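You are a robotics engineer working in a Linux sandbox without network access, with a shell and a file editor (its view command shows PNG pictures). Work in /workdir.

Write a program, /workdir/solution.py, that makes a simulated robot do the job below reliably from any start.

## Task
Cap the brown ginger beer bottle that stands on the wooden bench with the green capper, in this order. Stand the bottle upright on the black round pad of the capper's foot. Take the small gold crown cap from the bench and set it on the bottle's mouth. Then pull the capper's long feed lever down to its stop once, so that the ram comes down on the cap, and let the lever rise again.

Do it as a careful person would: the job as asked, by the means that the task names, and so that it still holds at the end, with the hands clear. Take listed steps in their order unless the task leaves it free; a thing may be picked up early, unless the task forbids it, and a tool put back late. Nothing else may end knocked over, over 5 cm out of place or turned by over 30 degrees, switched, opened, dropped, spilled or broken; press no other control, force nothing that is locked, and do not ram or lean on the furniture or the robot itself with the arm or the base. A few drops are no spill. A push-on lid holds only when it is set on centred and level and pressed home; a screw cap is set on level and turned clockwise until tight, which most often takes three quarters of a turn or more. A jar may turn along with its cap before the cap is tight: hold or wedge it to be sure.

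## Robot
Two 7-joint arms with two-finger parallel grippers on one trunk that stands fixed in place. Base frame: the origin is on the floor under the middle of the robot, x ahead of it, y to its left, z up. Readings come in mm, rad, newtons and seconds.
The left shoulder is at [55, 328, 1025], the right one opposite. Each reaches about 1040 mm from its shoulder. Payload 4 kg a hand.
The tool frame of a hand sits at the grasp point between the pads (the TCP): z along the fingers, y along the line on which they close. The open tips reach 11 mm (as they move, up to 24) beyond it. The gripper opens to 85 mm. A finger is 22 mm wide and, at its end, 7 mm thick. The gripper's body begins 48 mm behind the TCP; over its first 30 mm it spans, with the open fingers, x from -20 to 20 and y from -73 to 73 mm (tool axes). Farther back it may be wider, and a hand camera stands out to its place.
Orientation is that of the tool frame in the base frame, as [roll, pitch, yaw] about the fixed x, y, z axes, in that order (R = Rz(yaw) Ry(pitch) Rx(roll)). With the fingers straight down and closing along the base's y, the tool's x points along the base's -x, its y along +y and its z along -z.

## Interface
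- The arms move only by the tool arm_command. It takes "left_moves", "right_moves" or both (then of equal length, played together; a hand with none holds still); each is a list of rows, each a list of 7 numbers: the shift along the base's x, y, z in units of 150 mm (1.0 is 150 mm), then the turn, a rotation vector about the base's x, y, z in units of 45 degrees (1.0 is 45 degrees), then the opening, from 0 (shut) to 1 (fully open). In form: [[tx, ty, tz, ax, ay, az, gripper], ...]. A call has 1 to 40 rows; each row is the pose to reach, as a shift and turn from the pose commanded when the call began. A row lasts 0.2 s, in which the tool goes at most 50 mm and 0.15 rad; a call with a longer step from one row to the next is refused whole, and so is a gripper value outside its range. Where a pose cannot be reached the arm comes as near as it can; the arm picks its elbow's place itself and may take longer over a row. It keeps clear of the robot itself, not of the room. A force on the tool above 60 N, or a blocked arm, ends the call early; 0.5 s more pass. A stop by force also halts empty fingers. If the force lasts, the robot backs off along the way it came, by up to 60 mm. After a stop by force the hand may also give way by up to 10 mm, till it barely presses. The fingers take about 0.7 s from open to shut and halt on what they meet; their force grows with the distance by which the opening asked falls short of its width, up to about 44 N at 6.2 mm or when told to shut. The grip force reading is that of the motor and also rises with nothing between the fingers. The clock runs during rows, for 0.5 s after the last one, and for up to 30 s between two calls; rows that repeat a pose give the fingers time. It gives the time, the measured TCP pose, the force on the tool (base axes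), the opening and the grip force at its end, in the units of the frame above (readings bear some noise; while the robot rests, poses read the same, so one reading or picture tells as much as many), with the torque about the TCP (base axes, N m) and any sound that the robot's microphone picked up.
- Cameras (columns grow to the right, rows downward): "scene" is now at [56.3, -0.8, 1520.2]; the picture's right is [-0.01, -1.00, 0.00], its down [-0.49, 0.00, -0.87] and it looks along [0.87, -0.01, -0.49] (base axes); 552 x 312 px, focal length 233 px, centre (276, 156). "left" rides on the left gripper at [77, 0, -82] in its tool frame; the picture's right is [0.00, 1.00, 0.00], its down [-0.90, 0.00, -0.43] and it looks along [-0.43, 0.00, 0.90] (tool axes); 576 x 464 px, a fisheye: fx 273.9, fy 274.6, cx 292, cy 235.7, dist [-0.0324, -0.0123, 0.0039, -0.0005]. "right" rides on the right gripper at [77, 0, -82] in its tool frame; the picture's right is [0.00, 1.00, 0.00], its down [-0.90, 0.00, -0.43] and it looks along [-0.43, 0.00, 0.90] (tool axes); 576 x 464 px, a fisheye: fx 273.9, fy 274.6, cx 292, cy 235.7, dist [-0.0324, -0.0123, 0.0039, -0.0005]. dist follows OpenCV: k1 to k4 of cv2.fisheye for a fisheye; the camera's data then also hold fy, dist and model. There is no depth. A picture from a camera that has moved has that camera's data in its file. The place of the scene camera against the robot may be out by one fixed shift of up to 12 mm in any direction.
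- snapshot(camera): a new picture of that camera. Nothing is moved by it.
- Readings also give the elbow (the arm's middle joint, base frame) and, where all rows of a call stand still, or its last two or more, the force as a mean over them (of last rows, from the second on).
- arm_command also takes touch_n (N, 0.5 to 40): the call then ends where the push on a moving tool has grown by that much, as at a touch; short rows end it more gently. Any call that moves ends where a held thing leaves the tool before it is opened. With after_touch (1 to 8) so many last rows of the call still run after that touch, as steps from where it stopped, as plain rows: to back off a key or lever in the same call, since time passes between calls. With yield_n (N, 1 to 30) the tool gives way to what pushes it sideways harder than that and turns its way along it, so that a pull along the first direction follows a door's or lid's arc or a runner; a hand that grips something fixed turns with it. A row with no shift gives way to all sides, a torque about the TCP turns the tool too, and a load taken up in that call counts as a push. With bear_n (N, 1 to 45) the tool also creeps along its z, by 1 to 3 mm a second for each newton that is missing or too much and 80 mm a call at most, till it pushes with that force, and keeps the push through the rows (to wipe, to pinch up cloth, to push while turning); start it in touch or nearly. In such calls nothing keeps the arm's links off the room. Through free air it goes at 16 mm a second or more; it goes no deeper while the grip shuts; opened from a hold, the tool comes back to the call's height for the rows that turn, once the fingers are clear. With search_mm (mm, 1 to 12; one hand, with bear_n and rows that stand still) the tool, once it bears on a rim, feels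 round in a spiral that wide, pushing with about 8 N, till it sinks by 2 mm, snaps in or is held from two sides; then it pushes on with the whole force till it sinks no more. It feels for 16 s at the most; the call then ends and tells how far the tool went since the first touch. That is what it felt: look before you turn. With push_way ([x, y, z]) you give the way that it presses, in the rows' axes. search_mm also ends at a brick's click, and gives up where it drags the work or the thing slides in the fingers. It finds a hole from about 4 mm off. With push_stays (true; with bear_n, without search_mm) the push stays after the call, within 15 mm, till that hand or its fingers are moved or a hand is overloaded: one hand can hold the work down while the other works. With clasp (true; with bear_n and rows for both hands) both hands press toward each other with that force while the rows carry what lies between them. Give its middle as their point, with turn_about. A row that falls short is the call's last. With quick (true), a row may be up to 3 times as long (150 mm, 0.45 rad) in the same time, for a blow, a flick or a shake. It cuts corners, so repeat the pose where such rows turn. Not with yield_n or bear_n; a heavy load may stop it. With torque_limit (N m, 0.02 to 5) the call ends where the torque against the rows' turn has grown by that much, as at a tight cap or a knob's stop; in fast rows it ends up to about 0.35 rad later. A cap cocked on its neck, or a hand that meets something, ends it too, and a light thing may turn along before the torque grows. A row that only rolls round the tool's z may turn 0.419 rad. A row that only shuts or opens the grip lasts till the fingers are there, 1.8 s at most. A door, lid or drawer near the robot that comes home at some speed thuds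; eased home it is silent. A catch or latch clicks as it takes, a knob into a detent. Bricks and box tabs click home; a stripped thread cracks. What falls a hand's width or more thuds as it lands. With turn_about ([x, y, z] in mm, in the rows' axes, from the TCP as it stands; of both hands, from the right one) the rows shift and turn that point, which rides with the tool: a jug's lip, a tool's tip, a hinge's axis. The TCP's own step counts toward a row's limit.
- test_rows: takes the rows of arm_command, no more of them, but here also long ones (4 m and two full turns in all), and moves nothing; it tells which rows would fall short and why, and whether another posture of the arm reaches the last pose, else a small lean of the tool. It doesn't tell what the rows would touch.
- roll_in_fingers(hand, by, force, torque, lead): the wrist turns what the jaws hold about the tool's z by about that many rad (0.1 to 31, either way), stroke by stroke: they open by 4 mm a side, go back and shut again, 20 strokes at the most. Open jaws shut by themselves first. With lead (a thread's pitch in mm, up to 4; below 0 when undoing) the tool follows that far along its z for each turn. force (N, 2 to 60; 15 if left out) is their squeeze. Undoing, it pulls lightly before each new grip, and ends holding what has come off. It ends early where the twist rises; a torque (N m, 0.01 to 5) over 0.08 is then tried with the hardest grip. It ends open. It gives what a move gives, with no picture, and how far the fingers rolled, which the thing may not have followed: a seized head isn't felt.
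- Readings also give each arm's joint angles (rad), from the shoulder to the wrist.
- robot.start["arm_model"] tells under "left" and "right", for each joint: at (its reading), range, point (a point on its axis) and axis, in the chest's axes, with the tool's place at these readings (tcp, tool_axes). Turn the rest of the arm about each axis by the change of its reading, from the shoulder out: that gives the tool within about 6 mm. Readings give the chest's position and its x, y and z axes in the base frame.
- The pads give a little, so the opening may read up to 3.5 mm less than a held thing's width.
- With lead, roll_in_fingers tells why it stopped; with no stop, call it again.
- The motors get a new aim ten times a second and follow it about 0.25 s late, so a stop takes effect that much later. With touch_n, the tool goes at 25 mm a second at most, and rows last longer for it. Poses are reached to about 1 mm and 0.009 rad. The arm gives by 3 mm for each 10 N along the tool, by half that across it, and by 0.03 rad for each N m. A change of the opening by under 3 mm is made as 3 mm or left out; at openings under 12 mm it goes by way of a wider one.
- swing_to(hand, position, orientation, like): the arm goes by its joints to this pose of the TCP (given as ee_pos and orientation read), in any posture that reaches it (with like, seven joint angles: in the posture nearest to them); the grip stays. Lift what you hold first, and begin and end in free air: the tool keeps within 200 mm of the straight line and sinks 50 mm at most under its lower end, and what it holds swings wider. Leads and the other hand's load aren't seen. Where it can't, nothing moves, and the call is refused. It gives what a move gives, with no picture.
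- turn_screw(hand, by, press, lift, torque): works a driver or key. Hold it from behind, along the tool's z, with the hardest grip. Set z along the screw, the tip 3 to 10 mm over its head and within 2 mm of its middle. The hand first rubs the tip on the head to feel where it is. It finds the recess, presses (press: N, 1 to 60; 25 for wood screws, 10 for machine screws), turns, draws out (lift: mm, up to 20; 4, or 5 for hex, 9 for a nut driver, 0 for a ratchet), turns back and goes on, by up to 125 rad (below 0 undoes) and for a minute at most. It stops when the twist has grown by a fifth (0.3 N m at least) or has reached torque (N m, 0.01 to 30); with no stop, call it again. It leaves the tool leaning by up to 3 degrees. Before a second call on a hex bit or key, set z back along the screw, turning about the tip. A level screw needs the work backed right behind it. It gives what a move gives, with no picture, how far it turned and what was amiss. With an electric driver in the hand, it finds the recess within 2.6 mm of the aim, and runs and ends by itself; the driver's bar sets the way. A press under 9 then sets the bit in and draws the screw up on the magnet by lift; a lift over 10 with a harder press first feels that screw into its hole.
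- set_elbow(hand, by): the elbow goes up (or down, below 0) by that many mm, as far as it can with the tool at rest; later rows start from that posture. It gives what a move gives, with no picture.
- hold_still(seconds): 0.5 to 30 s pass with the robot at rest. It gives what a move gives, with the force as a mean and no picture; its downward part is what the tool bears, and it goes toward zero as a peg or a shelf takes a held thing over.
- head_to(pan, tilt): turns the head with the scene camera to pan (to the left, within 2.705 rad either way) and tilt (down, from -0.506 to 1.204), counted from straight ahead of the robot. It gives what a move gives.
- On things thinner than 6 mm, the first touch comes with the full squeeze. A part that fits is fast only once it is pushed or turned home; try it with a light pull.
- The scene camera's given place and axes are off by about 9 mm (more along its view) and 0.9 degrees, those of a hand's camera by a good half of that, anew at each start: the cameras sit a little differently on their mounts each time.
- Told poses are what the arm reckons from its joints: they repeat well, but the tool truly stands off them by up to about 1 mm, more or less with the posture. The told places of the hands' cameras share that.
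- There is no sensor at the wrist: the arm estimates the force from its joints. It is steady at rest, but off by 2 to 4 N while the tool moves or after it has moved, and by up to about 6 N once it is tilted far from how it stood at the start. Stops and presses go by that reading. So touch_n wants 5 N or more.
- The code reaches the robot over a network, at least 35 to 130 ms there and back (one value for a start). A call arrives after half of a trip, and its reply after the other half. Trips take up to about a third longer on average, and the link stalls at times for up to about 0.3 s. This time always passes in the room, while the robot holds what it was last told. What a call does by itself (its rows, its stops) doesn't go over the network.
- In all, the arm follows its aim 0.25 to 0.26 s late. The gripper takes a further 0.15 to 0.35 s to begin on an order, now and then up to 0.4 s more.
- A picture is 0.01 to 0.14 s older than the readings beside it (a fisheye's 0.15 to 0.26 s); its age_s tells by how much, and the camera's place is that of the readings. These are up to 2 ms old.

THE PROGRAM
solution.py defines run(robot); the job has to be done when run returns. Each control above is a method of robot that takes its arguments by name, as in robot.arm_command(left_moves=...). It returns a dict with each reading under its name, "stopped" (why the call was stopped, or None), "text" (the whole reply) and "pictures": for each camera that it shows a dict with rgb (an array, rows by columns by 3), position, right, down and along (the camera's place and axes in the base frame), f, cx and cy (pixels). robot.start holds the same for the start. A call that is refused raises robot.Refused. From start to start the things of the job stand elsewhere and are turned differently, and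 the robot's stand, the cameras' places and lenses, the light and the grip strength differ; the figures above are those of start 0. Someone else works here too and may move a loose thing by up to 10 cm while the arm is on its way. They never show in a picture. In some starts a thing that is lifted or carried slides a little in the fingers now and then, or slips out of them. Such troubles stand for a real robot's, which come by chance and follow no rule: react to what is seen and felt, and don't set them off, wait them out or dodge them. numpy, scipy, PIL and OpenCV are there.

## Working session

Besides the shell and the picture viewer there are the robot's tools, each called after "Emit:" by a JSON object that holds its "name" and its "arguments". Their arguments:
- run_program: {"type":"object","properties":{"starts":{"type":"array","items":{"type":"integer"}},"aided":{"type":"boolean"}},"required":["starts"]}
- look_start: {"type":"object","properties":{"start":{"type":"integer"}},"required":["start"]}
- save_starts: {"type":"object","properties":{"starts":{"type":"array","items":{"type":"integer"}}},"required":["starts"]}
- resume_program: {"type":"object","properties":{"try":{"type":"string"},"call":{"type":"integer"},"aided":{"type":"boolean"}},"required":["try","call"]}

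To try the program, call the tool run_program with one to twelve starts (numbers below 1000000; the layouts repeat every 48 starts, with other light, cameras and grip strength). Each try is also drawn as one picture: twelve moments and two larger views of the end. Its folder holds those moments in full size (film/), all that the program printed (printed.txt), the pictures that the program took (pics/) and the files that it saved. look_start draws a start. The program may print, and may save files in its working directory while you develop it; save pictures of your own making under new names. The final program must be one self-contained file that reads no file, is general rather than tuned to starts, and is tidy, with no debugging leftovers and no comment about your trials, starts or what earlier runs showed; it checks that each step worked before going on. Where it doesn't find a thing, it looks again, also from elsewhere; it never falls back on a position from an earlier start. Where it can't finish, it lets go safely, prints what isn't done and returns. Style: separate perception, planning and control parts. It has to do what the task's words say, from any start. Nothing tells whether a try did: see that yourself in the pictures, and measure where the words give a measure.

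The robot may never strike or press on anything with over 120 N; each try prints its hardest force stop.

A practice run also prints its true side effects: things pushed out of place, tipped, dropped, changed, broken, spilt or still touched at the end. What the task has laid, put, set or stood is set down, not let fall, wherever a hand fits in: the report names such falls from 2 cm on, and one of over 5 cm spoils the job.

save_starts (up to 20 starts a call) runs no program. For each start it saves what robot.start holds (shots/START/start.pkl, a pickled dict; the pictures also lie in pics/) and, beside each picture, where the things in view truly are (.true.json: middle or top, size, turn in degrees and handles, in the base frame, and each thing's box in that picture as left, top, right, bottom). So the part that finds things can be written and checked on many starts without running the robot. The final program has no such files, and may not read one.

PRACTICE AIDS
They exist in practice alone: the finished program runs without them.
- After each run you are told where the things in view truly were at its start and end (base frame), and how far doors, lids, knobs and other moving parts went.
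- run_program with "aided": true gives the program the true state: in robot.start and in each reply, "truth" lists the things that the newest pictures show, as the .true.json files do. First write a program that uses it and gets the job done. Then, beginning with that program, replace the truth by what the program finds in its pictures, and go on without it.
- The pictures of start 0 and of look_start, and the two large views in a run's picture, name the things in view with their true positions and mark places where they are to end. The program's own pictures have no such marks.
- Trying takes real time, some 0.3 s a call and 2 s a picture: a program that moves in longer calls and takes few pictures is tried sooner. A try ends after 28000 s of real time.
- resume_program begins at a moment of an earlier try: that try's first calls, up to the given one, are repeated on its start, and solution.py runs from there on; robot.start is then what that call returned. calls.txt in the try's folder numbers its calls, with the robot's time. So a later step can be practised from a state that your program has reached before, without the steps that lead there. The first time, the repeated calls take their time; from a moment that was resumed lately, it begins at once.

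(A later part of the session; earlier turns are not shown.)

```bash
cd /workdir; sed -n 1,300p src/d_plan.py
```

```text
# ======================================================================== planning

GOOD_ROOM = 32.0
FAIR_ROOM = 15.0
LEAST_ROOM = 4.0
LEAST_LEEWAY = 0.1
WRIST_TO_TCP = 310.0
SITE_DOUBT = 15.0
STRAY_RADIUS = 145.0

BODY_GRIP_HEIGHT = 85.0
NECK_GRIP_HEIGHT = 198.0
NECK_OPENING = 55.0
BOTTLE_IN_HAND = np.array([0.0, 0.0, 3.0])
BOTTLE_LIFT = 31.0
CAP_PITCH = np.radians(29.0)
CAP_OPENING = 44.0
CAP_LIFT = 32.0
CAP_NOSE_UP = np.radians(16.0)
CAP_STAND_OFF = 48.0
LEVER_OPENING = 60.0
LEVER_STAND_OFF = 85.0
LEVER_IN_HAND = np.array([0.0, 0.0, 4.0])
HANDY_PLACES = [(-195, 0), (-195, 95), (-110, 135), (-195, -95), (-110, -135), (-205, 190), (-30, 125), (-30, -125)]


@dataclass
class Leg:
    """The way from one key pose to the next: how often to check it, and what the hand may come near.

    With `wide`, the arm keeps off every place to which the loose bottle may have been moved.
    """
    samples: int
    opening: float
    near: tuple = ()
    met: tuple = ()
    without: tuple = ()
    wide: bool = False
    doubt: float = 0.0


ROAMING = Leg(5, FULL_OPENING, wide=True, doubt=SITE_DOUBT)


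@dataclass
class Sketch:
    """One way to do a task: named key poses of the tool, and how little it is liked."""
    keys: dict
    cost: float
    choice: tuple = ()

    @property
    def first(self):
        return next(iter(self.keys.values()))


@dataclass
class Task:
    """The ways to do a step. draw(place, choice) sketches one; the first leg is the way to its first key."""
    draw: object
    place: np.ndarray
    choices: list
    legs: list
    width: float = 0.0
    is_detour: bool = False

    def sketch(self, place, choice):
        sketch = self.draw(place, choice)
        return sketch and Sketch(sketch.keys, sketch.cost, choice)

    @cached_property
    def sketches(self):
        return [s for s in (self.sketch(self.place, choice) for choice in self.choices) if s]


@dataclass
class Plan:
    """A sketch for one hand, with the trail of postures that leads there and that of the other arm."""
    hand: str
    sketch: Sketch
    posture: np.ndarray
    room: float
    score: float
    trail: np.ndarray = None
    task: Task = None
    aside: np.ndarray = None
    place: np.ndarray = None


def appraise(arm, sketches, q, legs):
    """Track each sketch from its first posture in q, as the arm would.

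    legs gives the number of samples and the space on the way to each key. Returns the
    indices of the sketches that get through, their least room and their merit.
    """
    rows = np.arange(len(sketches))
    if not len(rows):
        return rows, rows, rows
    p = np.array([[key.p for key in s.keys.values()] for s in sketches])
    R = np.array([[key.R for key in s.keys.values()] for s in sketches])
    room, ease = legs[0][1].clearance(q), arm.ease(q)
    keep = room > LEAST_ROOM
    rows, q, room, ease = rows[keep], q[keep], room[keep], ease[keep]
    for k, (samples, space) in enumerate(legs[1:]):
        twist = rotvec(R[:, k + 1] @ R[:, k].transpose(0, 2, 1))
        for part in np.arange(1, samples + 1) / samples:
            if not len(rows):
                return rows, room, room
            aim = p[rows, k] + part * (p[rows, k + 1] - p[rows, k])
            after, reached = arm.solve(q, aim, turn(part * twist[rows]) @ R[rows, k], 3)
            reached &= np.abs(after - q).max(1) < 0.6
            room, ease = np.minimum(room, space.clearance(after)), np.minimum(ease, arm.ease(after))
            keep = reached & (room > LEAST_ROOM) & (ease > LEAST_LEEWAY)
            rows, q, room, ease = rows[keep], after[keep], room[keep], ease[keep]
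    merit = np.minimum(room, GOOD_ROOM) + 50 * np.minimum(ease, 0.3) - [sketches[i].cost for i in rows]
    return rows, room, merit


def rank(hand, arm, sketches, legs, now, rng, seeds=9):
    """Plans for the sketches, best first."""
    def in_reach(sketch):
        wrists = np.array([key.p - WRIST_TO_TCP * key.R[:, 2] for key in sketch.keys.values()])
        spans = np.linalg.norm(wrists - arm.points[1], axis=1)
        return 245 < spans.min() and spans.max() < 728
    sketches = [s for s in sketches if in_reach(s)]
    if not sketches:
        return []
    which, q = first_postures(arm, [s.first for s in sketches], now, rng, seeds)
    rows, room, merit = appraise(arm, [sketches[i] for i in which], q, legs)
    score = merit - 1.5 * np.abs(q[rows] - now).max(1)
    return [Plan(hand, sketches[which[rows[i]]], q[rows[i]], room[i], score[i]) for i in np.argsort(-score)[:80]]


def first_postures(arm, poses, now, rng, seeds):
    """Some postures for each pose, and the index of the pose for each; like poses share theirs."""
    p, R = np.array([pose.p for pose in poses]), np.array([pose.R for pose in poses])
    tags = np.round(np.hstack([p, 100 * R.reshape(-1, 9)]))
    _, leaders, group = np.unique(tags, axis=0, return_index=True, return_inverse=True)
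    tries = 3 * seeds
    leaders = np.repeat(leaders, tries)
    q = rng.uniform(arm.low + 0.3, arm.high - 0.3, (len(leaders), 7))
    q[:, 1] *= 0.6
    q[::tries] = now
    q, reached = arm.solve(q, p[leaders], R[leaders], 25)
    q = (q + np.pi) % (2 * np.pi) - np.pi
    elbow_up = arm.forward(q)[2][:, 3, 2] > arm.points[1, 2] - 60
    good = (reached & elbow_up & (arm.ease(q) > LEAST_LEEWAY)).reshape(-1, tries)
    picks = [(i, g * tries + k) for i, g in enumerate(group.ravel()) for k in np.flatnonzero(good[g])[:seeds]]
    picks = np.array(picks, int).reshape(-1, 2)
    return picks[:, 0], q[picks[:, 1]]


class Router:
    """A tree of the ways that one arm can take from its present posture.

    The arm answers any motion of its tool with the least motion of its joints. So along each
    branch the tool goes as on a straight line in joint space, and the joints are tracked the
    way the arm will move them.
    """

    WISHED_ROOM = 55.0
    NEEDED_ROOM = 16.0

    def __init__(self, space, start, rng):
        self.space, self.arm, self.rng = space, space.arm, rng
        self.trails = [start[None]]
        self.nodes, self.costs, self.rooms = start[None], np.zeros(1), space.clearance(start)

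    def grow(self, sources, targets, goals=False):
        """Add branches from the source nodes toward the targets.

        Returns for each its new node (or -1) and whether the tool got there.
        """
        first, n = self.nodes[sources], len(sources)
        q, room, cost = first.copy(), self.rooms[sources], self.costs[sources]
        span, part = np.abs(targets - first).max(1) + 1e-9, np.zeros(n)
        end_room = self.space.clearance(targets) - 4 if goals else np.full(n, np.inf)
        steps, alive = [[] for _ in range(n)], np.arange(n)
        while len(alive):
            stride = np.clip(room[alive] / 800, 0.02, 0.08)
            ahead = np.minimum(1, part[alive] + stride / span[alive])
            p, R, _, _ = self.arm.forward(first[alive] + ahead[:, None] * (targets - first)[alive])
            after, fine = self.arm.solve(q[alive], p, R, 2)
            moved, free = np.abs(after - q[alive]).max(1), self.space.clearance(after)
            needed = np.minimum(self.rooms[0] - 1.5 + 40 * np.linalg.norm(after - self.nodes[0], axis=1),
                                end_room[alive] + 40 * (1 - ahead) * span[alive])
            fine &= free >= np.minimum(needed, self.NEEDED_ROOM)
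            fine &= (moved < 1.7 * stride) & (self.arm.ease(after) > np.minimum(LEAST_LEEWAY, self.arm.ease(q[alive])))
            alive = alive[fine]
            q[alive], room[alive], part[alive] = after[fine], free[fine], ahead[fine]
            cost[alive] += moved[fine] * (1 + (np.maximum(self.WISHED_ROOM - free[fine], 0) / 9) ** 2)
            for i in alive:
                steps[i].append(q[i].copy())
            alive = alive[part[alive] < 1]
        kept = np.array([len(s) > 3 for s in steps]) & (room > self.NEEDED_ROOM + 6) | (part >= 1)
        new = np.where(kept, len(self.nodes) + np.cumsum(kept) - 1, -1)
        self.trails += [np.vstack([self.trails[sources[i]], *steps[i]]) for i in np.flatnonzero(kept)]
        self.nodes = np.vstack([self.nodes, q[kept]])
        self.costs, self.rooms = np.append(self.costs, cost[kept]), np.append(self.rooms, room[kept])
        return new, part >= 1

    def explore(self, goals, count):
        """Branch out at random, mostly on the way to the goals. Returns the new nodes."""
        rng = self.rng
        a = self.nodes[rng.integers(len(self.nodes), size=count) * (rng.random(count) < 0.6)]
        b = goals[rng.integers(len(goals), size=count)]
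        share = rng.random((count, 1)) * (rng.random((count, 1)) < 0.7)
        targets = a + share * (b - a) + rng.choice([0.25, 0.5, 0.9], (count, 1)) * rng.normal(size=(count, 7))
        targets = np.clip(targets, self.arm.low + 0.25, self.arm.high - 0.25)
        ways = np.abs(targets[:, None] - self.nodes).max(2)
        new, _ = self.grow(np.argmin(2 * ways + 0.5 * self.costs, axis=1), targets)
        return new[new >= 0]

    def arrivals(self, goals, count=110):
        """Round by round, the nodes at which the tool has come to a goal's pose, and those goals."""
        sources, which = np.zeros(len(goals), int), np.arange(len(goals))
        while True:
            new, there = self.grow(sources, goals[which], goals=True)
            yield new[there], which[there]
            fresh = self.explore(goals, count)
            sources = self.rng.choice(fresh, count) if len(fresh) else np.zeros(count, int)
            ways = np.abs(self.nodes[sources, None] - goals).max(2)
            which = np.argmin(ways + 1.5 * self.rng.random(ways.shape), axis=1)


def route(now, plans, legs, rng, rounds=12):
    """The best of the plans that the arm can get to, with the trail of postures that leads there."""
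    router, best = Router(legs[0][1], now, rng), None
    arrivals = router.arrivals(np.array([plan.posture for plan in plans]))
    for k, (nodes, which) in zip(range(rounds), arrivals):
        sketches = [plans[i].sketch for i in which]
        for i, room, merit in zip(*appraise(router.arm, sketches, router.nodes[nodes], legs)):
            score = merit - 0.6 * router.costs[nodes[i]]
            if best is None or score > best.score:
                best = Plan(plans[0].hand, sketches[i], router.nodes[nodes[i]], room, score, router.trails[nodes[i]])
        if best and best.score > plans[0].score - 2.5 * k:
            break
    return best


def survey_keys(choice):
    """Key poses (site frame) from which a hand's camera sees the capper's foot, rolled three ways."""
    azimuth, pitch, roll, distance = choice

    def view(more_pitch, more_roll, nearer):
        R = attitude(azimuth, pitch + more_pitch) @ turn([0, 0, roll + more_roll])
        return placed([0, 0, distance - nearer], [-20, 0, PAD_Z], R)
    return {"first": view(0.1, -0.9, 0), "second": view(-0.1, 0, 0), "third": view(0.1, 0.9, 20)}


def bottle_keys(foot, choice):
    """Key poses (site frame) that take the bottle by its body from where it stands to the pad."""
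    take, put, pitch, back, stand_off = choice

    def held(point, azimuth):
        return placed(BOTTLE_IN_HAND, point + BODY_GRIP_HEIGHT * UP, attitude(azimuth, pitch))
    high = BENCH_Z + BOTTLE_LIFT
    lifted = np.array([foot[0], foot[1], high])
    grip, stood = held(foot, take), held(PAD_Z * UP, put)
    return {"look": grip.shifted(-stand_off * heading(take) + 200 * UP),
            "near": grip.shifted(-66 * heading(take) + 8 * UP),
            "grip": grip,
            "lifted": held(lifted, take),
            "drawn": held(lifted - back * heading(take), take),
            "before": held(high * UP - 75 * heading(put), put),
            "over": held(high * UP, put),
            "down": stood,
            "out": stood.shifted(-66 * heading(put) + 8 * UP),
            "clear": stood.shifted(-85 * heading(put) + 110 * UP)}


def cap_in_hand(pitch):
    """Where the middle of the cap's lower rim is to lie in the tool frame: at the fingers' lowest corner."""
    corner = np.array([-11.0, 0.0, finger_reach(2 * CAP_RADIUS)])
    ahead = np.interp(np.degrees(pitch), [30, 60, 90], [-3, 3, 11])
    return corner + attitude(0.0, pitch).T @ np.array([ahead, 0.0, -0.5])


def cap_keys(cap, choice):
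    """Key poses (site frame) that take the cap from where it lies to the bottle's mouth."""
    take, put, back = choice
    local, mouth = cap_in_hand(CAP_PITCH), (PAD_Z + BOTTLE_HEIGHT) * UP
    grip = placed(local, cap, attitude(take, CAP_PITCH))
    lifted = grip.shifted((BENCH_Z + CAP_LIFT - cap[2]) * UP)
    level, raised = attitude(put, CAP_PITCH), attitude(put, CAP_PITCH - CAP_NOSE_UP)
    seated = placed(local, mouth - CAP_DEPTH * UP, level)
    return {"look": grip.shifted(70 * UP - 30 * heading(take)),
            "near": grip.shifted(12 * UP),
            "grip": grip,
            "lifted": lifted,
            "drawn": lifted.shifted(-back * heading(take) + 10 * UP),
            "below": placed(local, (BENCH_Z + CAP_LIFT + 20) * UP - 120 * heading(put), level),
            "abreast": placed(local, mouth - 60 * UP - 70 * heading(put), raised),
            "facing": placed(local, mouth + 2 * UP - CAP_STAND_OFF * heading(put), raised),
            "over": placed(local, mouth + 2 * UP, raised),
            "down": seated,
            "clear": seated.shifted(-90 * heading(put))}


def shift_keys(foot, choice):
```

```bash
cd /workdir; sed -n 301,600p src/d_plan.py
```

```text
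    """Key poses (site frame) that take the bottle by its neck and stand it at another place."""
    take, pitch, twist, x, y = choice
    grip = Pose(foot + NECK_GRIP_HEIGHT * UP, attitude(take, pitch))
    down = Pose(np.array([x, y, BENCH_Z + NECK_GRIP_HEIGHT]), attitude(take + twist, pitch))
    return {"look": grip.shifted(90 * UP - 90 * heading(take)),
            "near": grip.shifted(50 * UP - 20 * heading(take)),
            "grip": grip,
            "lifted": grip.shifted((BENCH_Z + BOTTLE_LIFT - foot[2]) * UP),
            "over": down.shifted(BOTTLE_LIFT * UP),
            "down": down,
            "clear": down.shifted(90 * UP - 30 * heading(take + twist))}


def slide_keys(cap, choice):
    """Key poses (site frame) that put the shut fingers' lowest corner on the cap and slide it along."""
    take, pitch, twist, x, y = choice
    corner = np.array([-11.0, 0.0, finger_reach(0.0)])
    grip = placed(corner, cap + CAP_HEIGHT * UP, attitude(take, pitch))
    down = placed(corner, [x, y, cap[2] + CAP_HEIGHT], attitude(take + twist, pitch))
    return {"look": grip.shifted(70 * UP - 30 * heading(take)), "near": grip.shifted(20 * UP), "grip": grip,
            "down": down, "clear": down.shifted(70 * UP)}


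def lever_frame(angle):
    """The lever's grip, pulled down by angle: x out along the lever, z against the pull."""
    lean = LEVER_REST + angle
    out = np.array([-np.sin(lean), 0.0, np.cos(lean)])
    back = np.array([np.cos(lean), 0.0, np.sin(lean)])
    return Pose(LEVER_PIVOT + LEVER_GRIP * out, np.column_stack([out, np.cross(back, out), back]))


def lever_hold(angle, choice):
    around, lean, roll = choice
    R = turn([around, 0, 0]) @ turn([0, lean, 0]) @ turn([0, 0, roll])
    return lever_frame(angle).carry(placed(LEVER_IN_HAND, np.zeros(3), R))


def lever_keys(choice):
    """Key poses (site frame) that take the lever's grip and pull it down."""
    grip = lever_hold(0.0, choice)
    pulls = {f"pull {k}": lever_hold(k / 3 * LEVER_STROKE, choice) for k in (1, 2, 3)}
    return {"look": grip.shifted(-LEVER_STAND_OFF * grip.R[:, 2]), "grip": grip, **pulls}


def bottle_room(*way):
    """The gaps between the tall furniture and a bottle whose foot goes through the points (site frame)."""
    feet = np.concatenate([np.linspace(a, b, 12) for a, b in zip(way, way[1:])])
    tall = [b for name in ("fruit press", "can crusher", "column", "walls") for b in WORKSHOP[name]]
    return np.min([distance_to(feet + z * UP, tall) - r for z, r in ((5, 30), (60, 30), (120, 30), (200, 14))], 0)


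def stands_level(foot, cap):
    """Whether a bottle that is set down at a point (site frame) has only the bench under it."""
    low = WORKSHOP["foot"] + WORKSHOP["plates"] + ([] if cap is None else [post(*cap[:2], CAP_RADIUS, (905, 912))])
    return distance_to(np.array([foot[0], foot[1], BENCH_Z + 5]), low) > BOTTLE_RADIUS + 4


def ways_out(kind, pose):
    """Ways by which an open hand can leave, from the given pose, a thing that it no longer holds."""
    ways = [[(25, 10)]] if kind is THE_CAP else [[(66, 0), (80, 100)], [(45, 45), (60, 130)], [(10, 60), (10, 150)]]
    return [[pose.shifted(up * UP - back * facing(pose)[:, 0]) for back, up in way] for way in ways]


def down_at(cap, opening):
    """How a leg is checked on which the fingers are down at the cap."""
    under, beside = (("foot",), ()) if on_foot(cap) else ((), ("foot",))
    return dict(opening=opening, near=("bottle", "plates", "can crusher") + beside, met=("bench",) + under)


def in_degrees(*ranges):
    return itertools.product(*(np.radians(list(r)) for r in ranges))


class Tasks:
    """Draws up the ways in which each step can be done."""

    def __init__(self, world):
        self.world = world

    def sketch(self, keys, cost):
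        return Sketch({name: self.world.site.carry(pose) for name, pose in keys.items()}, cost)

    def survey(self):
        def draw(bottle, choice):
            return self.sketch(survey_keys(choice), 4 * abs(choice[0]) + 25 * hides_foot(bottle, choice[0]))

        def hides_foot(bottle, azimuth):
            line = np.linspace(60, 200, 8)[:, None] * -heading(azimuth)
            return bottle is not None and np.linalg.norm((line - bottle)[:, :2], axis=1).min() < 58
        choices = [(azimuth, pitch, roll, distance)
                   for azimuth, roll in in_degrees(range(-75, 76, 15), (0, 90, 180, 270))
                   for pitch, distance in ((0.8, 410), (1.0, 350))]
        return Task(draw, self.world.local(THE_BOTTLE), choices, 3 * [ROAMING])

    def view(self, target, pitches, distance):
        def draw(place, choice):
            azimuth, pitch, roll = choice
            R = attitude(azimuth, pitch) @ turn([0, 0, roll])
            return self.sketch({"look": placed([0, 0, distance], place, R)}, 4 * abs(azimuth) + roll)
        choices = list(in_degrees(range(-90, 91, 15), pitches, (0, 180)))
        return Task(draw, np.array(target, float), choices, [ROAMING])

    def bottle(self, foot):
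        def draw(place, choice):
            keys = bottle_keys(place, choice)
            room = bottle_room(*(keys[name].apply(BOTTLE_IN_HAND) - BODY_GRIP_HEIGHT * UP
                                 for name in ("lifted", "drawn", "before", "over")))
            if room.min() < min(LEAST_ROOM, room[0] - 0.5):
                return None
            take, put, _, back, stand_off = choice
            cost = 3 * abs(put) + 2 * abs(take - put) + back / 40 + (110 - stand_off) / 10
            return self.sketch(keys, cost + max(0.0, 16 - room[6:].min()))
        choices = [(*c, *more) for c in in_degrees(range(-135, 136, 15), (-50, -35, -20, 0, 20, 35, 50), (12, 27))
                   for more in ((0, 110), (90, 110), (0, 66)) if abs(c[0] - c[1]) < 1.6]
        close = dict(near=("column", "fruit press"), met=("bell",), without=("bottle",))
        legs = [Leg(0, FULL_OPENING, wide=True), Leg(5, FULL_OPENING, near=("bottle",)), Leg(2, FULL_OPENING, **close)]
        legs += [Leg(n, 2 * BOTTLE_RADIUS, **close) for n in (1, 2, 8, 2)]
        legs += [Leg(n, FULL_OPENING, **close) for n in (1, 2, 2)]
        return Task(draw, foot, choices, legs, width=59.0)

    def cap(self, cap):
        def draw(place, choice):
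            take, put, back = choice
            return self.sketch(cap_keys(place, choice), 7 * abs(put) + 2 * abs(take - put) + back / 40)
        choices = [(*c, back) for c in in_degrees(range(-135, 136, 15), (-50, -35, -20, 0, 20, 35))
                   for back in (0, 110) if abs(c[0] - c[1]) < 1.76]
        low = down_at(cap, CAP_OPENING)
        carrying = dict(opening=2 * CAP_RADIUS, met=("bench", "foot", "plates"))
        capping = dict(opening=2 * CAP_RADIUS, met=("bottle", "bell", "head"))
        legs = [Leg(0, CAP_OPENING), Leg(2, **low), Leg(1, **low), Leg(1, **low), Leg(3, **carrying),
                Leg(8, **carrying), Leg(3, **capping)] + 4 * [Leg(2, **capping)]
        return Task(draw, cap, choices, legs, width=33.0)

    def of(self, kind, place):
        return self.cap(place) if kind is THE_CAP else self.bottle(place)

    def detour(self, kind, source, target):
        """The task of bringing a thing to another place on the bench; None if it can't go straight there."""
        if kind is THE_CAP:
            blocks = [b for name in WORKSHOP if name != "bench" for b in WORKSHOP[name]]
            room = distance_to(np.linspace(source, target, 30) + 4 * UP, blocks) - CAP_RADIUS
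            keys, width, shut = slide_keys, 0.0, down_at(source, 0.0)
            legs = [Leg(0, CAP_OPENING), Leg(2, **down_at(source, CAP_OPENING))] + [Leg(n, **shut) for n in (1, 8, 2)]
        else:
            room = bottle_room(source + BOTTLE_LIFT * UP, target + BOTTLE_LIFT * UP)
            keys, width = shift_keys, 24.0
            legs = [Leg(0, NECK_OPENING, wide=True)]
            legs += [Leg(n, NECK_OPENING, near=("fruit press",), without=("bottle",)) for n in (3, 2, 1, 8, 1, 2)]
        if room.min() < min(LEAST_ROOM, room[0] - 0.5) or kind is THE_CAP and on_foot(source):
            return None
        choices = [(*c, *target[:2]) for c in in_degrees(range(-135, 136, 15), (30, 50, 70), (-40, 0, 40))]
        return Task(lambda place, choice: self.sketch(keys(place, choice), 4 * abs(choice[2])),
                    source, choices, legs, width, is_detour=True)

    def lever(self):
        def draw(_, choice):
            return self.sketch(lever_keys(choice), 22 * abs(np.cos(choice[0])) + 4 * abs(choice[1]))
        choices = list(in_degrees(range(-90, 91, 15), (0, -20, -40, -55), (0, 180)))
        legs = [Leg(0, LEVER_OPENING), Leg(2, LEVER_OPENING, without=("lever",))] + 3 * [Leg(3, 24.0, without=("lever",))]
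        return Task(draw, None, choices, legs, 23.5)


class Planner:
    """Chooses the hand, its hold, its posture and its way there for a task."""

    def __init__(self, world, arms, posture_of):
        self.world, self.arms, self.posture_of = world, arms, posture_of
        self.tasks = Tasks(world)
        self.rng = np.random.default_rng(0)

    def bottle_obstacles(self, wide):
        foot, heights = self.world.local(THE_BOTTLE), (BENCH_Z, PAD_Z + BOTTLE_HEIGHT)
        if foot is None:
            return [block((-282, 120), (-450, 420), heights)]
        if wide and np.linalg.norm(foot[:2]) > 10:
            return [post(foot[0], foot[1], STRAY_RADIUS, (BENCH_Z, foot[2] + BOTTLE_HEIGHT))]
        return bottle_blocks(foot)

    def space(self, hand, leg, alone=False):
        obstacles = {**WORKSHOP, "bottle": self.bottle_obstacles(leg.wide)}
        far = [name for name in obstacles if name not in leg.near + leg.met + leg.without]
        far, near, met = ([b for name in names for b in obstacles[name]] for names in (far, leg.near, leg.met))
        other = other_hand(hand)
        middles, radii = self.arms[other].spheres(self.posture_of(other), FULL_OPENING)
        other_arm = (middles[:, :1], radii[:1]) if alone else (middles, radii)
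        return Space(self.arms[hand], self.world.site, far, near, met, other_arm, leg.opening, leg.doubt)

    def tracks(self, hand, task, alone=False):
        return [(leg.samples, self.space(hand, leg, alone)) for leg in task.legs]

    def options(self, hand, task):
        return rank(hand, self.arms[hand], task.sketches, self.tracks(hand, task, True), self.posture_of(hand), self.rng)

    def choose(self, task, liking):
        """The best plan for a task, or None. liking names the hands that may do it, each with a bonus."""
        options = {hand: self.options(hand, task) for hand in liking}
        hopes = {hand: plans[0].score + liking[hand] for hand, plans in options.items() if plans}
        best, worth = None, -np.inf
        for hand in sorted(hopes, key=hopes.get, reverse=True):
            for alone, toll in ((False, 0), (True, 5), (True, 5)):
                if hopes[hand] - toll < worth + 4:
                    break
                plan = route(self.posture_of(hand), options[hand], self.tracks(hand, task, alone), self.rng)
                if plan is None or plan.score + liking[hand] - toll <= worth:
                    continue
                plan.task, plan.aside = task, self.make_way(plan) if alone else None
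                if not alone or plan.aside is not None:
                    best, worth = plan, plan.score + liking[hand] - toll
                    if plan.room > options[hand][0].room - 5:
                        break
        return best

    def choose_hold(self, kind, liking, may_detour):
        """A plan that takes the thing for its step or, where that is cramped, to a handier place."""
        source = self.world.local(kind)
        direct = self.choose(self.tasks.of(kind, source), liking)
        room = direct.room if direct else 0.0
        if room >= FAIR_ROOM or not may_detour:
            return direct
        taken = [place for place in map(self.world.local, (THE_BOTTLE, THE_CAP)) if place is not None]
        targets = [np.array([x, y, BENCH_Z]) for x, y in HANDY_PLACES]
        for target in sorted(targets, key=lambda target: np.linalg.norm(target - source)):
            task = self.tasks.detour(kind, source, target)
            if task is None or min(np.linalg.norm((target - place)[:2]) for place in taken) < 60:
                continue
            later = (plan for hand in liking for plan in self.options_from(kind, target, hand)[:1])
            if any(plan.room > max(room + 10, FAIR_ROOM + 3) for plan in later):
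                detour = self.choose(task, liking)
                if detour and detour.room > room + 6:
                    return detour
        return direct

    def options_from(self, kind, place, hand):
        """The options that a hand would have if the thing stood at another place."""
        world = World(self.world.site, {**self.world.places, kind: self.world.site.apply(place)})
        return Planner(world, self.arms, self.posture_of).options(hand, self.tasks.of(kind, place))

    def make_way(self, plan):
        """A trail that takes the other arm out of a plan's way, or None."""
        arm, hand = self.arms[plan.hand], other_hand(plan.hand)
        work = arm.track(plan.posture, interpolate(list(plan.sketch.keys.values()), 40, 0.15))
        middles, radii = arm.spheres(np.vstack([plan.trail[::-2], work]), FULL_OPENING)
        sweep = middles[:, radii > 18].reshape(1, -1, 3), np.tile(radii[radii > 18] + 10, len(middles))
        space, now = self.space(hand, ROAMING), self.posture_of(hand)

        def gaps(postures):
            return np.array([apart(*space.arm.spheres(q, FULL_OPENING), *sweep)[0] for q in postures])
        goals = np.clip(now + self.rng.normal(0, 1.1, (3000, 7)), space.arm.low + 0.3, space.arm.high - 0.3)
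        goals = goals[(space.clearance(goals) > 35) & (space.arm.ease(goals) > 0.25)]
        goals = goals[np.argsort(np.abs(goals - now).max(1))[:400]]
        widths = gaps(goals)
        enough = min(40.0, widths.max(initial=0) - 4)
        if enough < 6:
            return None
        router, best, score = Router(space, now, self.rng), None, -np.inf
        for k in range(12):
            nodes = router.explore(goals[widths > enough][:40], 110)
            for node, gap in zip(nodes, gaps(router.nodes[nodes])):
                merit = min(gap - enough, 70) / 8 + min(router.rooms[node], 70) / 10 - router.costs[node]
                if gap > enough and merit > score:
                    best, score = router.trails[node], merit
            if score > 12 - 2 * k:
                break
        return best

    def keeps_clear(self, hand, trail, leg):
        """Whether the arm, as it stands now, can follow the rest of a trail about as freely as planned."""
        arm, space = self.arms[hand], self.space(hand, leg)
        postures = arm.track(self.posture_of(hand), map(arm.pose, trail))[1:]
        roomy = space.clearance(postures) > np.minimum(space.clearance(trail) - 4, Router.NEEDED_ROOM - 4)
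        return roomy.all() and (arm.ease(postures) > np.minimum(arm.ease(trail), LEAST_LEEWAY) - 0.04).all()

    def roomiest(self, hand, ways):
        """Of some short ways from where the arm stands, the one with most room."""
        arm, now = self.arms[hand], self.posture_of(hand)
        space = self.space(hand, Leg(0, FULL_OPENING, without=("bottle",)))

        def room(way):
            postures = arm.track(now, interpolate([arm.pose(now), *way], 15, 0.1))[1:]
            return min(space.clearance(postures).min(), 300 * arm.ease(postures).min())
        return max(ways, key=room)

    def allows(self, plan):
        """Whether the arm, as it stands now at the first key, has room for the rest of the plan."""
        tracks = self.tracks(plan.hand, plan.task)
        _, room, _ = appraise(self.arms[plan.hand], [plan.sketch], self.posture_of(plan.hand)[None], tracks)
        return len(room) > 0 and room[0] > min(plan.room - 5, FAIR_ROOM - 3)
```

```bash
cd /workdir; cat src/e_control.py; cat dev/spy.py dev/x_drop.py
```

```text
# ======================================================================== control

class Driver:
    """Moves the arms and keeps track of what they were told and what they report."""

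    def __init__(self, robot):
        self.robot, self.reading = robot, robot.start
        self.aim = {hand: self.pose(hand) for hand in HANDS}
        self.opening = {hand: min(self.width(hand), FULL_OPENING) for hand in HANDS}

    def pose(self, hand):
        return Pose(np.array(self.reading[f"{hand}_ee_pos"], float),
                    Rotation.from_euler("xyz", self.reading[f"{hand}_orientation"]).as_matrix())

    def posture(self, hand):
        return np.array(self.reading[f"{hand}_joint angles"], float)

    def force(self, hand):
        return np.array(self.reading[f"{hand}_wrist_force"], float)

    def width(self, hand):
        return self.reading[f"{hand}_gripper_width"]

    def rows(self, hand, poses):
        start, grip = self.aim[hand], self.opening[hand] / FULL_OPENING
        return [[*map(float, (pose.p - start.p) / 150), *map(float, rotvec(pose.R @ start.R.T) / (np.pi / 4)), grip]
                for pose in poses]

    def send(self, hand, poses, **options):
        """Play the poses, one for each row. Returns why the arm stopped early, or None."""
        for k in range(0, len(poses), 40):
            part = poses[k:k + 40]
            try:
                self.reading = self.robot.arm_command(**{f"{hand}_moves": self.rows(hand, part)}, **options)
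            except self.robot.Refused as refusal:
                raise Setback(f"a move was refused: {refusal}") from refusal
            self.aim[hand] = self.pose(hand) if self.reading["stopped"] else part[-1]
            if self.reading["stopped"]:
                return self.reading["stopped"]
        return None

    def way(self, hand, keys, speed):
        return interpolate([self.aim[hand], *keys], 0.2 * speed, min(0.12, speed / 900))

    def move(self, hand, *keys, speed=110.0):
        """Go straight through the key poses at the given speed (mm/s), and come to rest."""
        stopped = self.send(hand, self.way(hand, keys, speed) + 2 * [keys[-1]])
        if stopped:
            raise Setback(stopped)

    def feel(self, hand, key, force=6.0, speed=10.0):
        """Creep toward a pose till the force on the hand changes. Returns whether it did."""
        return self.send(hand, self.way(hand, [key], speed) + [key], touch_n=force) is not None

    def lower(self, hand, pose):
        """Feel down to about this pose, till two touches agree. Returns how far above it the hand stays."""
        height = np.inf
        for _ in range(5):
            self.feel(hand, pose.shifted(-8 * UP))
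            before, height = height, self.aim[hand].p[2] - pose.p[2]
            if before - height < 1:
                break
        return height

    def grip(self, hand, opening):
        self.opening[hand] = opening
        self.send(hand, [self.aim[hand]])
        return self.width(hand)

    def turn_head(self, pan, tilt):
        self.reading = self.robot.head_to(pan=float(pan), tilt=float(tilt))

    def picture(self, camera):
        return self.robot.snapshot(camera=camera)["pictures"][camera]


class Hold:
    """A thing between the fingers: its pose in the tool frame as planned and as seen, and the keys it has passed."""

    def __init__(self, driver, kind, plan):
        self.driver, self.kind, self.plan, self.hand = driver, kind, plan, plan.hand
        self.keys, self.width = plan.sketch.keys, driver.width(plan.hand)
        self.planned = self.seen = self.keys["grip"].inverse().carry(Pose(plan.place, facing(self.keys["grip"])))
        self.passed, self.first_share = [], None

    def holds(self):
        return abs(self.driver.width(self.hand) - self.width) < 5

    def key(self, name):
        """The tool pose that puts the thing where the plan's key pose was meant to put it."""
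        return self.keys[name].carry(self.planned).carry(self.seen.inverse())

    def carry(self, *names, speed=80.0):
        for name in names:
            self.driver.move(self.hand, self.key(name), speed=speed)
            self.passed.append(name)
            if not self.holds():
                raise Setback(f"the {self.kind.name} has left the fingers")

    def watch(self, view):
        """Note how a view from the hand shows the thing lying in the fingers."""
        pose, share = in_fingers(self.kind, view, self.seen, self.planned)
        self.first_share = self.first_share or share
        if not self.holds() or share < 0.45 * self.first_share:
            raise Setback(f"the {self.kind.name} has slipped in the fingers")
        self.seen = pose

    def way_back(self):
        """The tool poses, closely spaced, from where the hand is back to where the thing was lifted."""
        here = self.driver.aim[self.hand]
        return [here] + interpolate([here, *map(self.key, reversed(self.passed))], 10, 0.06)


class LeverHand:
    """A hand at the capper's lever. Angles are in degrees from the lever's rest."""

    def __init__(self, driver, site, plan):
        self.driver, self.site, self.plan, self.hand = driver, site, plan, plan.hand
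        self.rest = np.degrees(LEVER_REST)

    def poses(self, angles):
        return [self.site.carry(lever_hold(np.radians(angle), self.plan.sketch.choice)) for angle in angles]

    def angle(self):
        x, _, z = self.site.local(self.driver.pose(self.hand).apply(LEVER_IN_HAND)) - LEVER_PIVOT
        return np.degrees(np.arctan2(-x, z)) - self.rest

    def holds(self):
        return self.driver.opening[self.hand] == 0 and abs(self.driver.width(self.hand) - self.plan.task.width) < 6

    def take(self):
        self.driver.move(self.hand, *self.poses([0]), speed=60)
        self.driver.grip(self.hand, 0.0)
        if not self.holds():
            raise Setback("the fingers missed its grip")
        self.rest += self.angle()

    def pull(self):
        """Pull till the lever bears on its stop. Short of the stop's angle, a load is the cap's: pull on."""
        unloaded, stop = self.driver.force(self.hand), np.degrees(LEVER_STOP)
        self.driver.move(self.hand, *self.poses(range(3, 49, 3)), speed=80)
        for aim in np.arange(51, 72, 1.5):
            self.driver.move(self.hand, *self.poses([aim]), speed=40)
            beyond = self.angle() - stop
            back = self.site.R @ lever_frame(np.radians(self.angle())).R[:, 2]
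            if (self.driver.force(self.hand) - unloaded) @ back > np.clip(28 - 14 * beyond, 12, 48):
                break
        if beyond < -1.2 or not self.holds():
            raise Setback("it did not come down to its stop")

    def release(self):
        """Let the lever rise in the hand, unless it has slipped out, and take the hand away."""
        if self.holds():
            self.driver.move(self.hand, *self.poses([*np.arange(self.angle(), 0, -3), 0]), speed=80)
        self.driver.grip(self.hand, LEVER_OPENING)
        aim = self.driver.aim[self.hand]
        self.driver.move(self.hand, aim.shifted(-LEVER_STAND_OFF * aim.R[:, 2]))




# ---- development harness
import pickle,sys,traceback
np.set_printoptions(precision=1,suppress=True,linewidth=170)
NAMES={THE_BOTTLE:'ginger beer bottle',THE_CAP:'crown cap'}
class Spy:
    def __init__(s,robot):
        s.r=robot; s.start=dict(robot.start); s.Refused=robot.Refused; s.log=[('start',robot.start)]; s.known={}; s.job=None; s.inhand={}; s.n=0; s.lines=[]
        if 'arm_model' not in s.start: s.start['arm_model']=pickle.load(open('/workdir/shots/0/start.pkl','rb'))['arm_model']
        s.note(robot.start)
    def say(s,*a): s.lines.append(' '.join(map(str,a)))
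    def note(s,r):
        for t in r.get('truth') or []:
            if t['name']=='bottle capper foot': s.site=site_at(*t['top'][:2],np.radians(t['yaw']+90))
        for k,n in NAMES.items():
            t=next((t for t in r.get('truth') or [] if t['name']==n),None)
            if not t or t['centre'][2]<0: continue
            old=s.known.get(k); s.known[k]=t
            if not s.job or not old: continue
            d=s.job.driver; c=np.array(t['centre']); h=min(HANDS,key=lambda h:np.linalg.norm(d.pose(h).p-c)); far=np.linalg.norm(d.pose(h).p-c)
            if d.opening[h]==0 and far<45 and d.width(h)>10:
                now=d.pose(h).local(c)
                if s.inhand.get(k) is not None and np.linalg.norm(now-s.inhand[k])>2.2: s.say('SLID',k.name,now-s.inhand[k],'tilt',t['tilt'])
                s.inhand[k]=now
            else:
                if s.inhand.get(k) is None and np.linalg.norm(c-old['centre'])>4: s.say(f'MOVED[{s.n}]',k.name,s.site.local(old['centre']).round(),'->',s.site.local(c).round(),'tilt',t['tilt'],'hand',round(np.linalg.norm(d.pose(h).p-old['centre'])))
                s.inhand[k]=None
    def __getattr__(s,n):
        def f(**kw):
            r=getattr(s.r,n)(**kw); s.n+=1
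            fr=sys._getframe(); names=[]
            while fr: names.append(fr.f_code.co_name); fr=fr.f_back
            s.log.append((n+':'+'<'.join([x for x in names if hasattr(Job,x) and x not in('run','look')][:2]),dict(r,kw=kw)))
            if n=='snapshot': s.note(r)
            if r.get('stopped') and 'touch_n' not in kw: s.say(f'STOP[{s.n}]',r['stopped'][:120])
            return r
        return f
class Watched(Job):
    def arrive(s,plan):
        ok=Job.arrive(s,plan); k=list(plan.sketch.keys)
        s.driver.robot.say(('D' if plan.task.is_detour else 'S' if 'first' in k else 'C' if 'facing' in k else 'B' if 'out' in k else 'L' if 'grip' in k else 'V')+plan.hand[0]+f'{plan.room:.0f}'+('a' if plan.aside is not None else '')+('' if ok else '!')); return ok
    def take(s,kind,plan):
        spy=s.driver.robot; n=spy.n; hold=Job.take(s,kind,plan); spy.say(f'[{n}]w{hold.width}'); return hold
    def stand_bottle(s):
        Job.stand_bottle(s); spy=s.driver.robot
        spy.say(f'[{spy.n}]stood',s.world.local(THE_BOTTLE)[:2],spy.known and spy.site.local(spy.known[THE_BOTTLE]['centre'])[:2])
    def set_cap(s):
        Job.set_cap(s); spy=s.driver.robot
        spy.say(f'[{spy.n}]capped',spy.known and (np.subtract(spy.known[THE_CAP]['centre'],spy.known[THE_BOTTLE]['centre']),spy.known[THE_CAP]['tilt']))
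    def pull_lever(s):
        Job.pull_lever(s); spy=s.driver.robot; d=s.driver; h=s.lever.hand
        f=[(np.linalg.norm(r[h+'_wrist_force']).round(),next((t['now'] for t in r.get('truth') or [] if t['name']=='bottle capper lever'),None)) for tag,r in spy.log[-9:] if 'lever' in tag and h+'_wrist_force' in r]
        spy.say(f'[{spy.n}]pulled',np.degrees(s.lever.plan.sketch.choice).round(),f'a{s.lever.angle():.1f}',' '.join(f'{a:.0f}@{b}' for a,b in f[-7:]))
_print=print
def run(robot):
    spy=Spy(robot); job=spy.job=Watched(spy); globals()['print']=lambda *a:spy.say(f'\n[{spy.n}]',*a,'\n'); globals()['SAY']=spy.say
    try: globals().get('HOOK',lambda job:job.run())(job)
    except Exception: spy.say(traceback.format_exc()[-900:])
    finally:
        _print(' '.join(spy.lines),f"t={job.driver.reading['time_s']}")
        S=getattr(spy,'site',job.world.site); pickle.dump((S.R,S.p,spy.log),open('log.pkl','wb')); pickle.dump((job.world.site.p,job.world.site.R,job.mounts),open('mounts.pkl','wb'))

def HOOK(job):
    d=job.driver; rng=np.random.default_rng(int(job.start['pictures']['scene']['rgb'].sum())+DROP_SEED); rows0=d.rows
    left={THE_BOTTLE:rng.uniform(20,230),THE_CAP:rng.uniform(20,480)}
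    def rows(hand,poses):
        R=rows0(hand,poses); hold=job.hold
        if hold and hold.kind in left and hold.kind.name in DROP and len(R)>3:
            way=np.linalg.norm(np.diff([d.aim[hand].p]+[p.p for p in poses],axis=0),axis=1).cumsum()
            if way[-1]<left[hold.kind]: left[hold.kind]-=way[-1]
            else:
                k=int(np.searchsorted(way,left.pop(hold.kind))); R=R[:k+1]+[list(R[k]) for _ in range(8)]+R[k+1:]; R=R[:40] if len(R)<=40 else R[:39]+R[-1:]
                for r in R[k+1:k+5]: r[6]=(hold.width+7)/85
                SAY('DROP',hold.kind.name,job.world.site.local(poses[k].apply(hold.seen.p)).round())
        return R
    d.rows=rows; job.run()
DROP=('bottle','cap'); DROP_SEED=0
```

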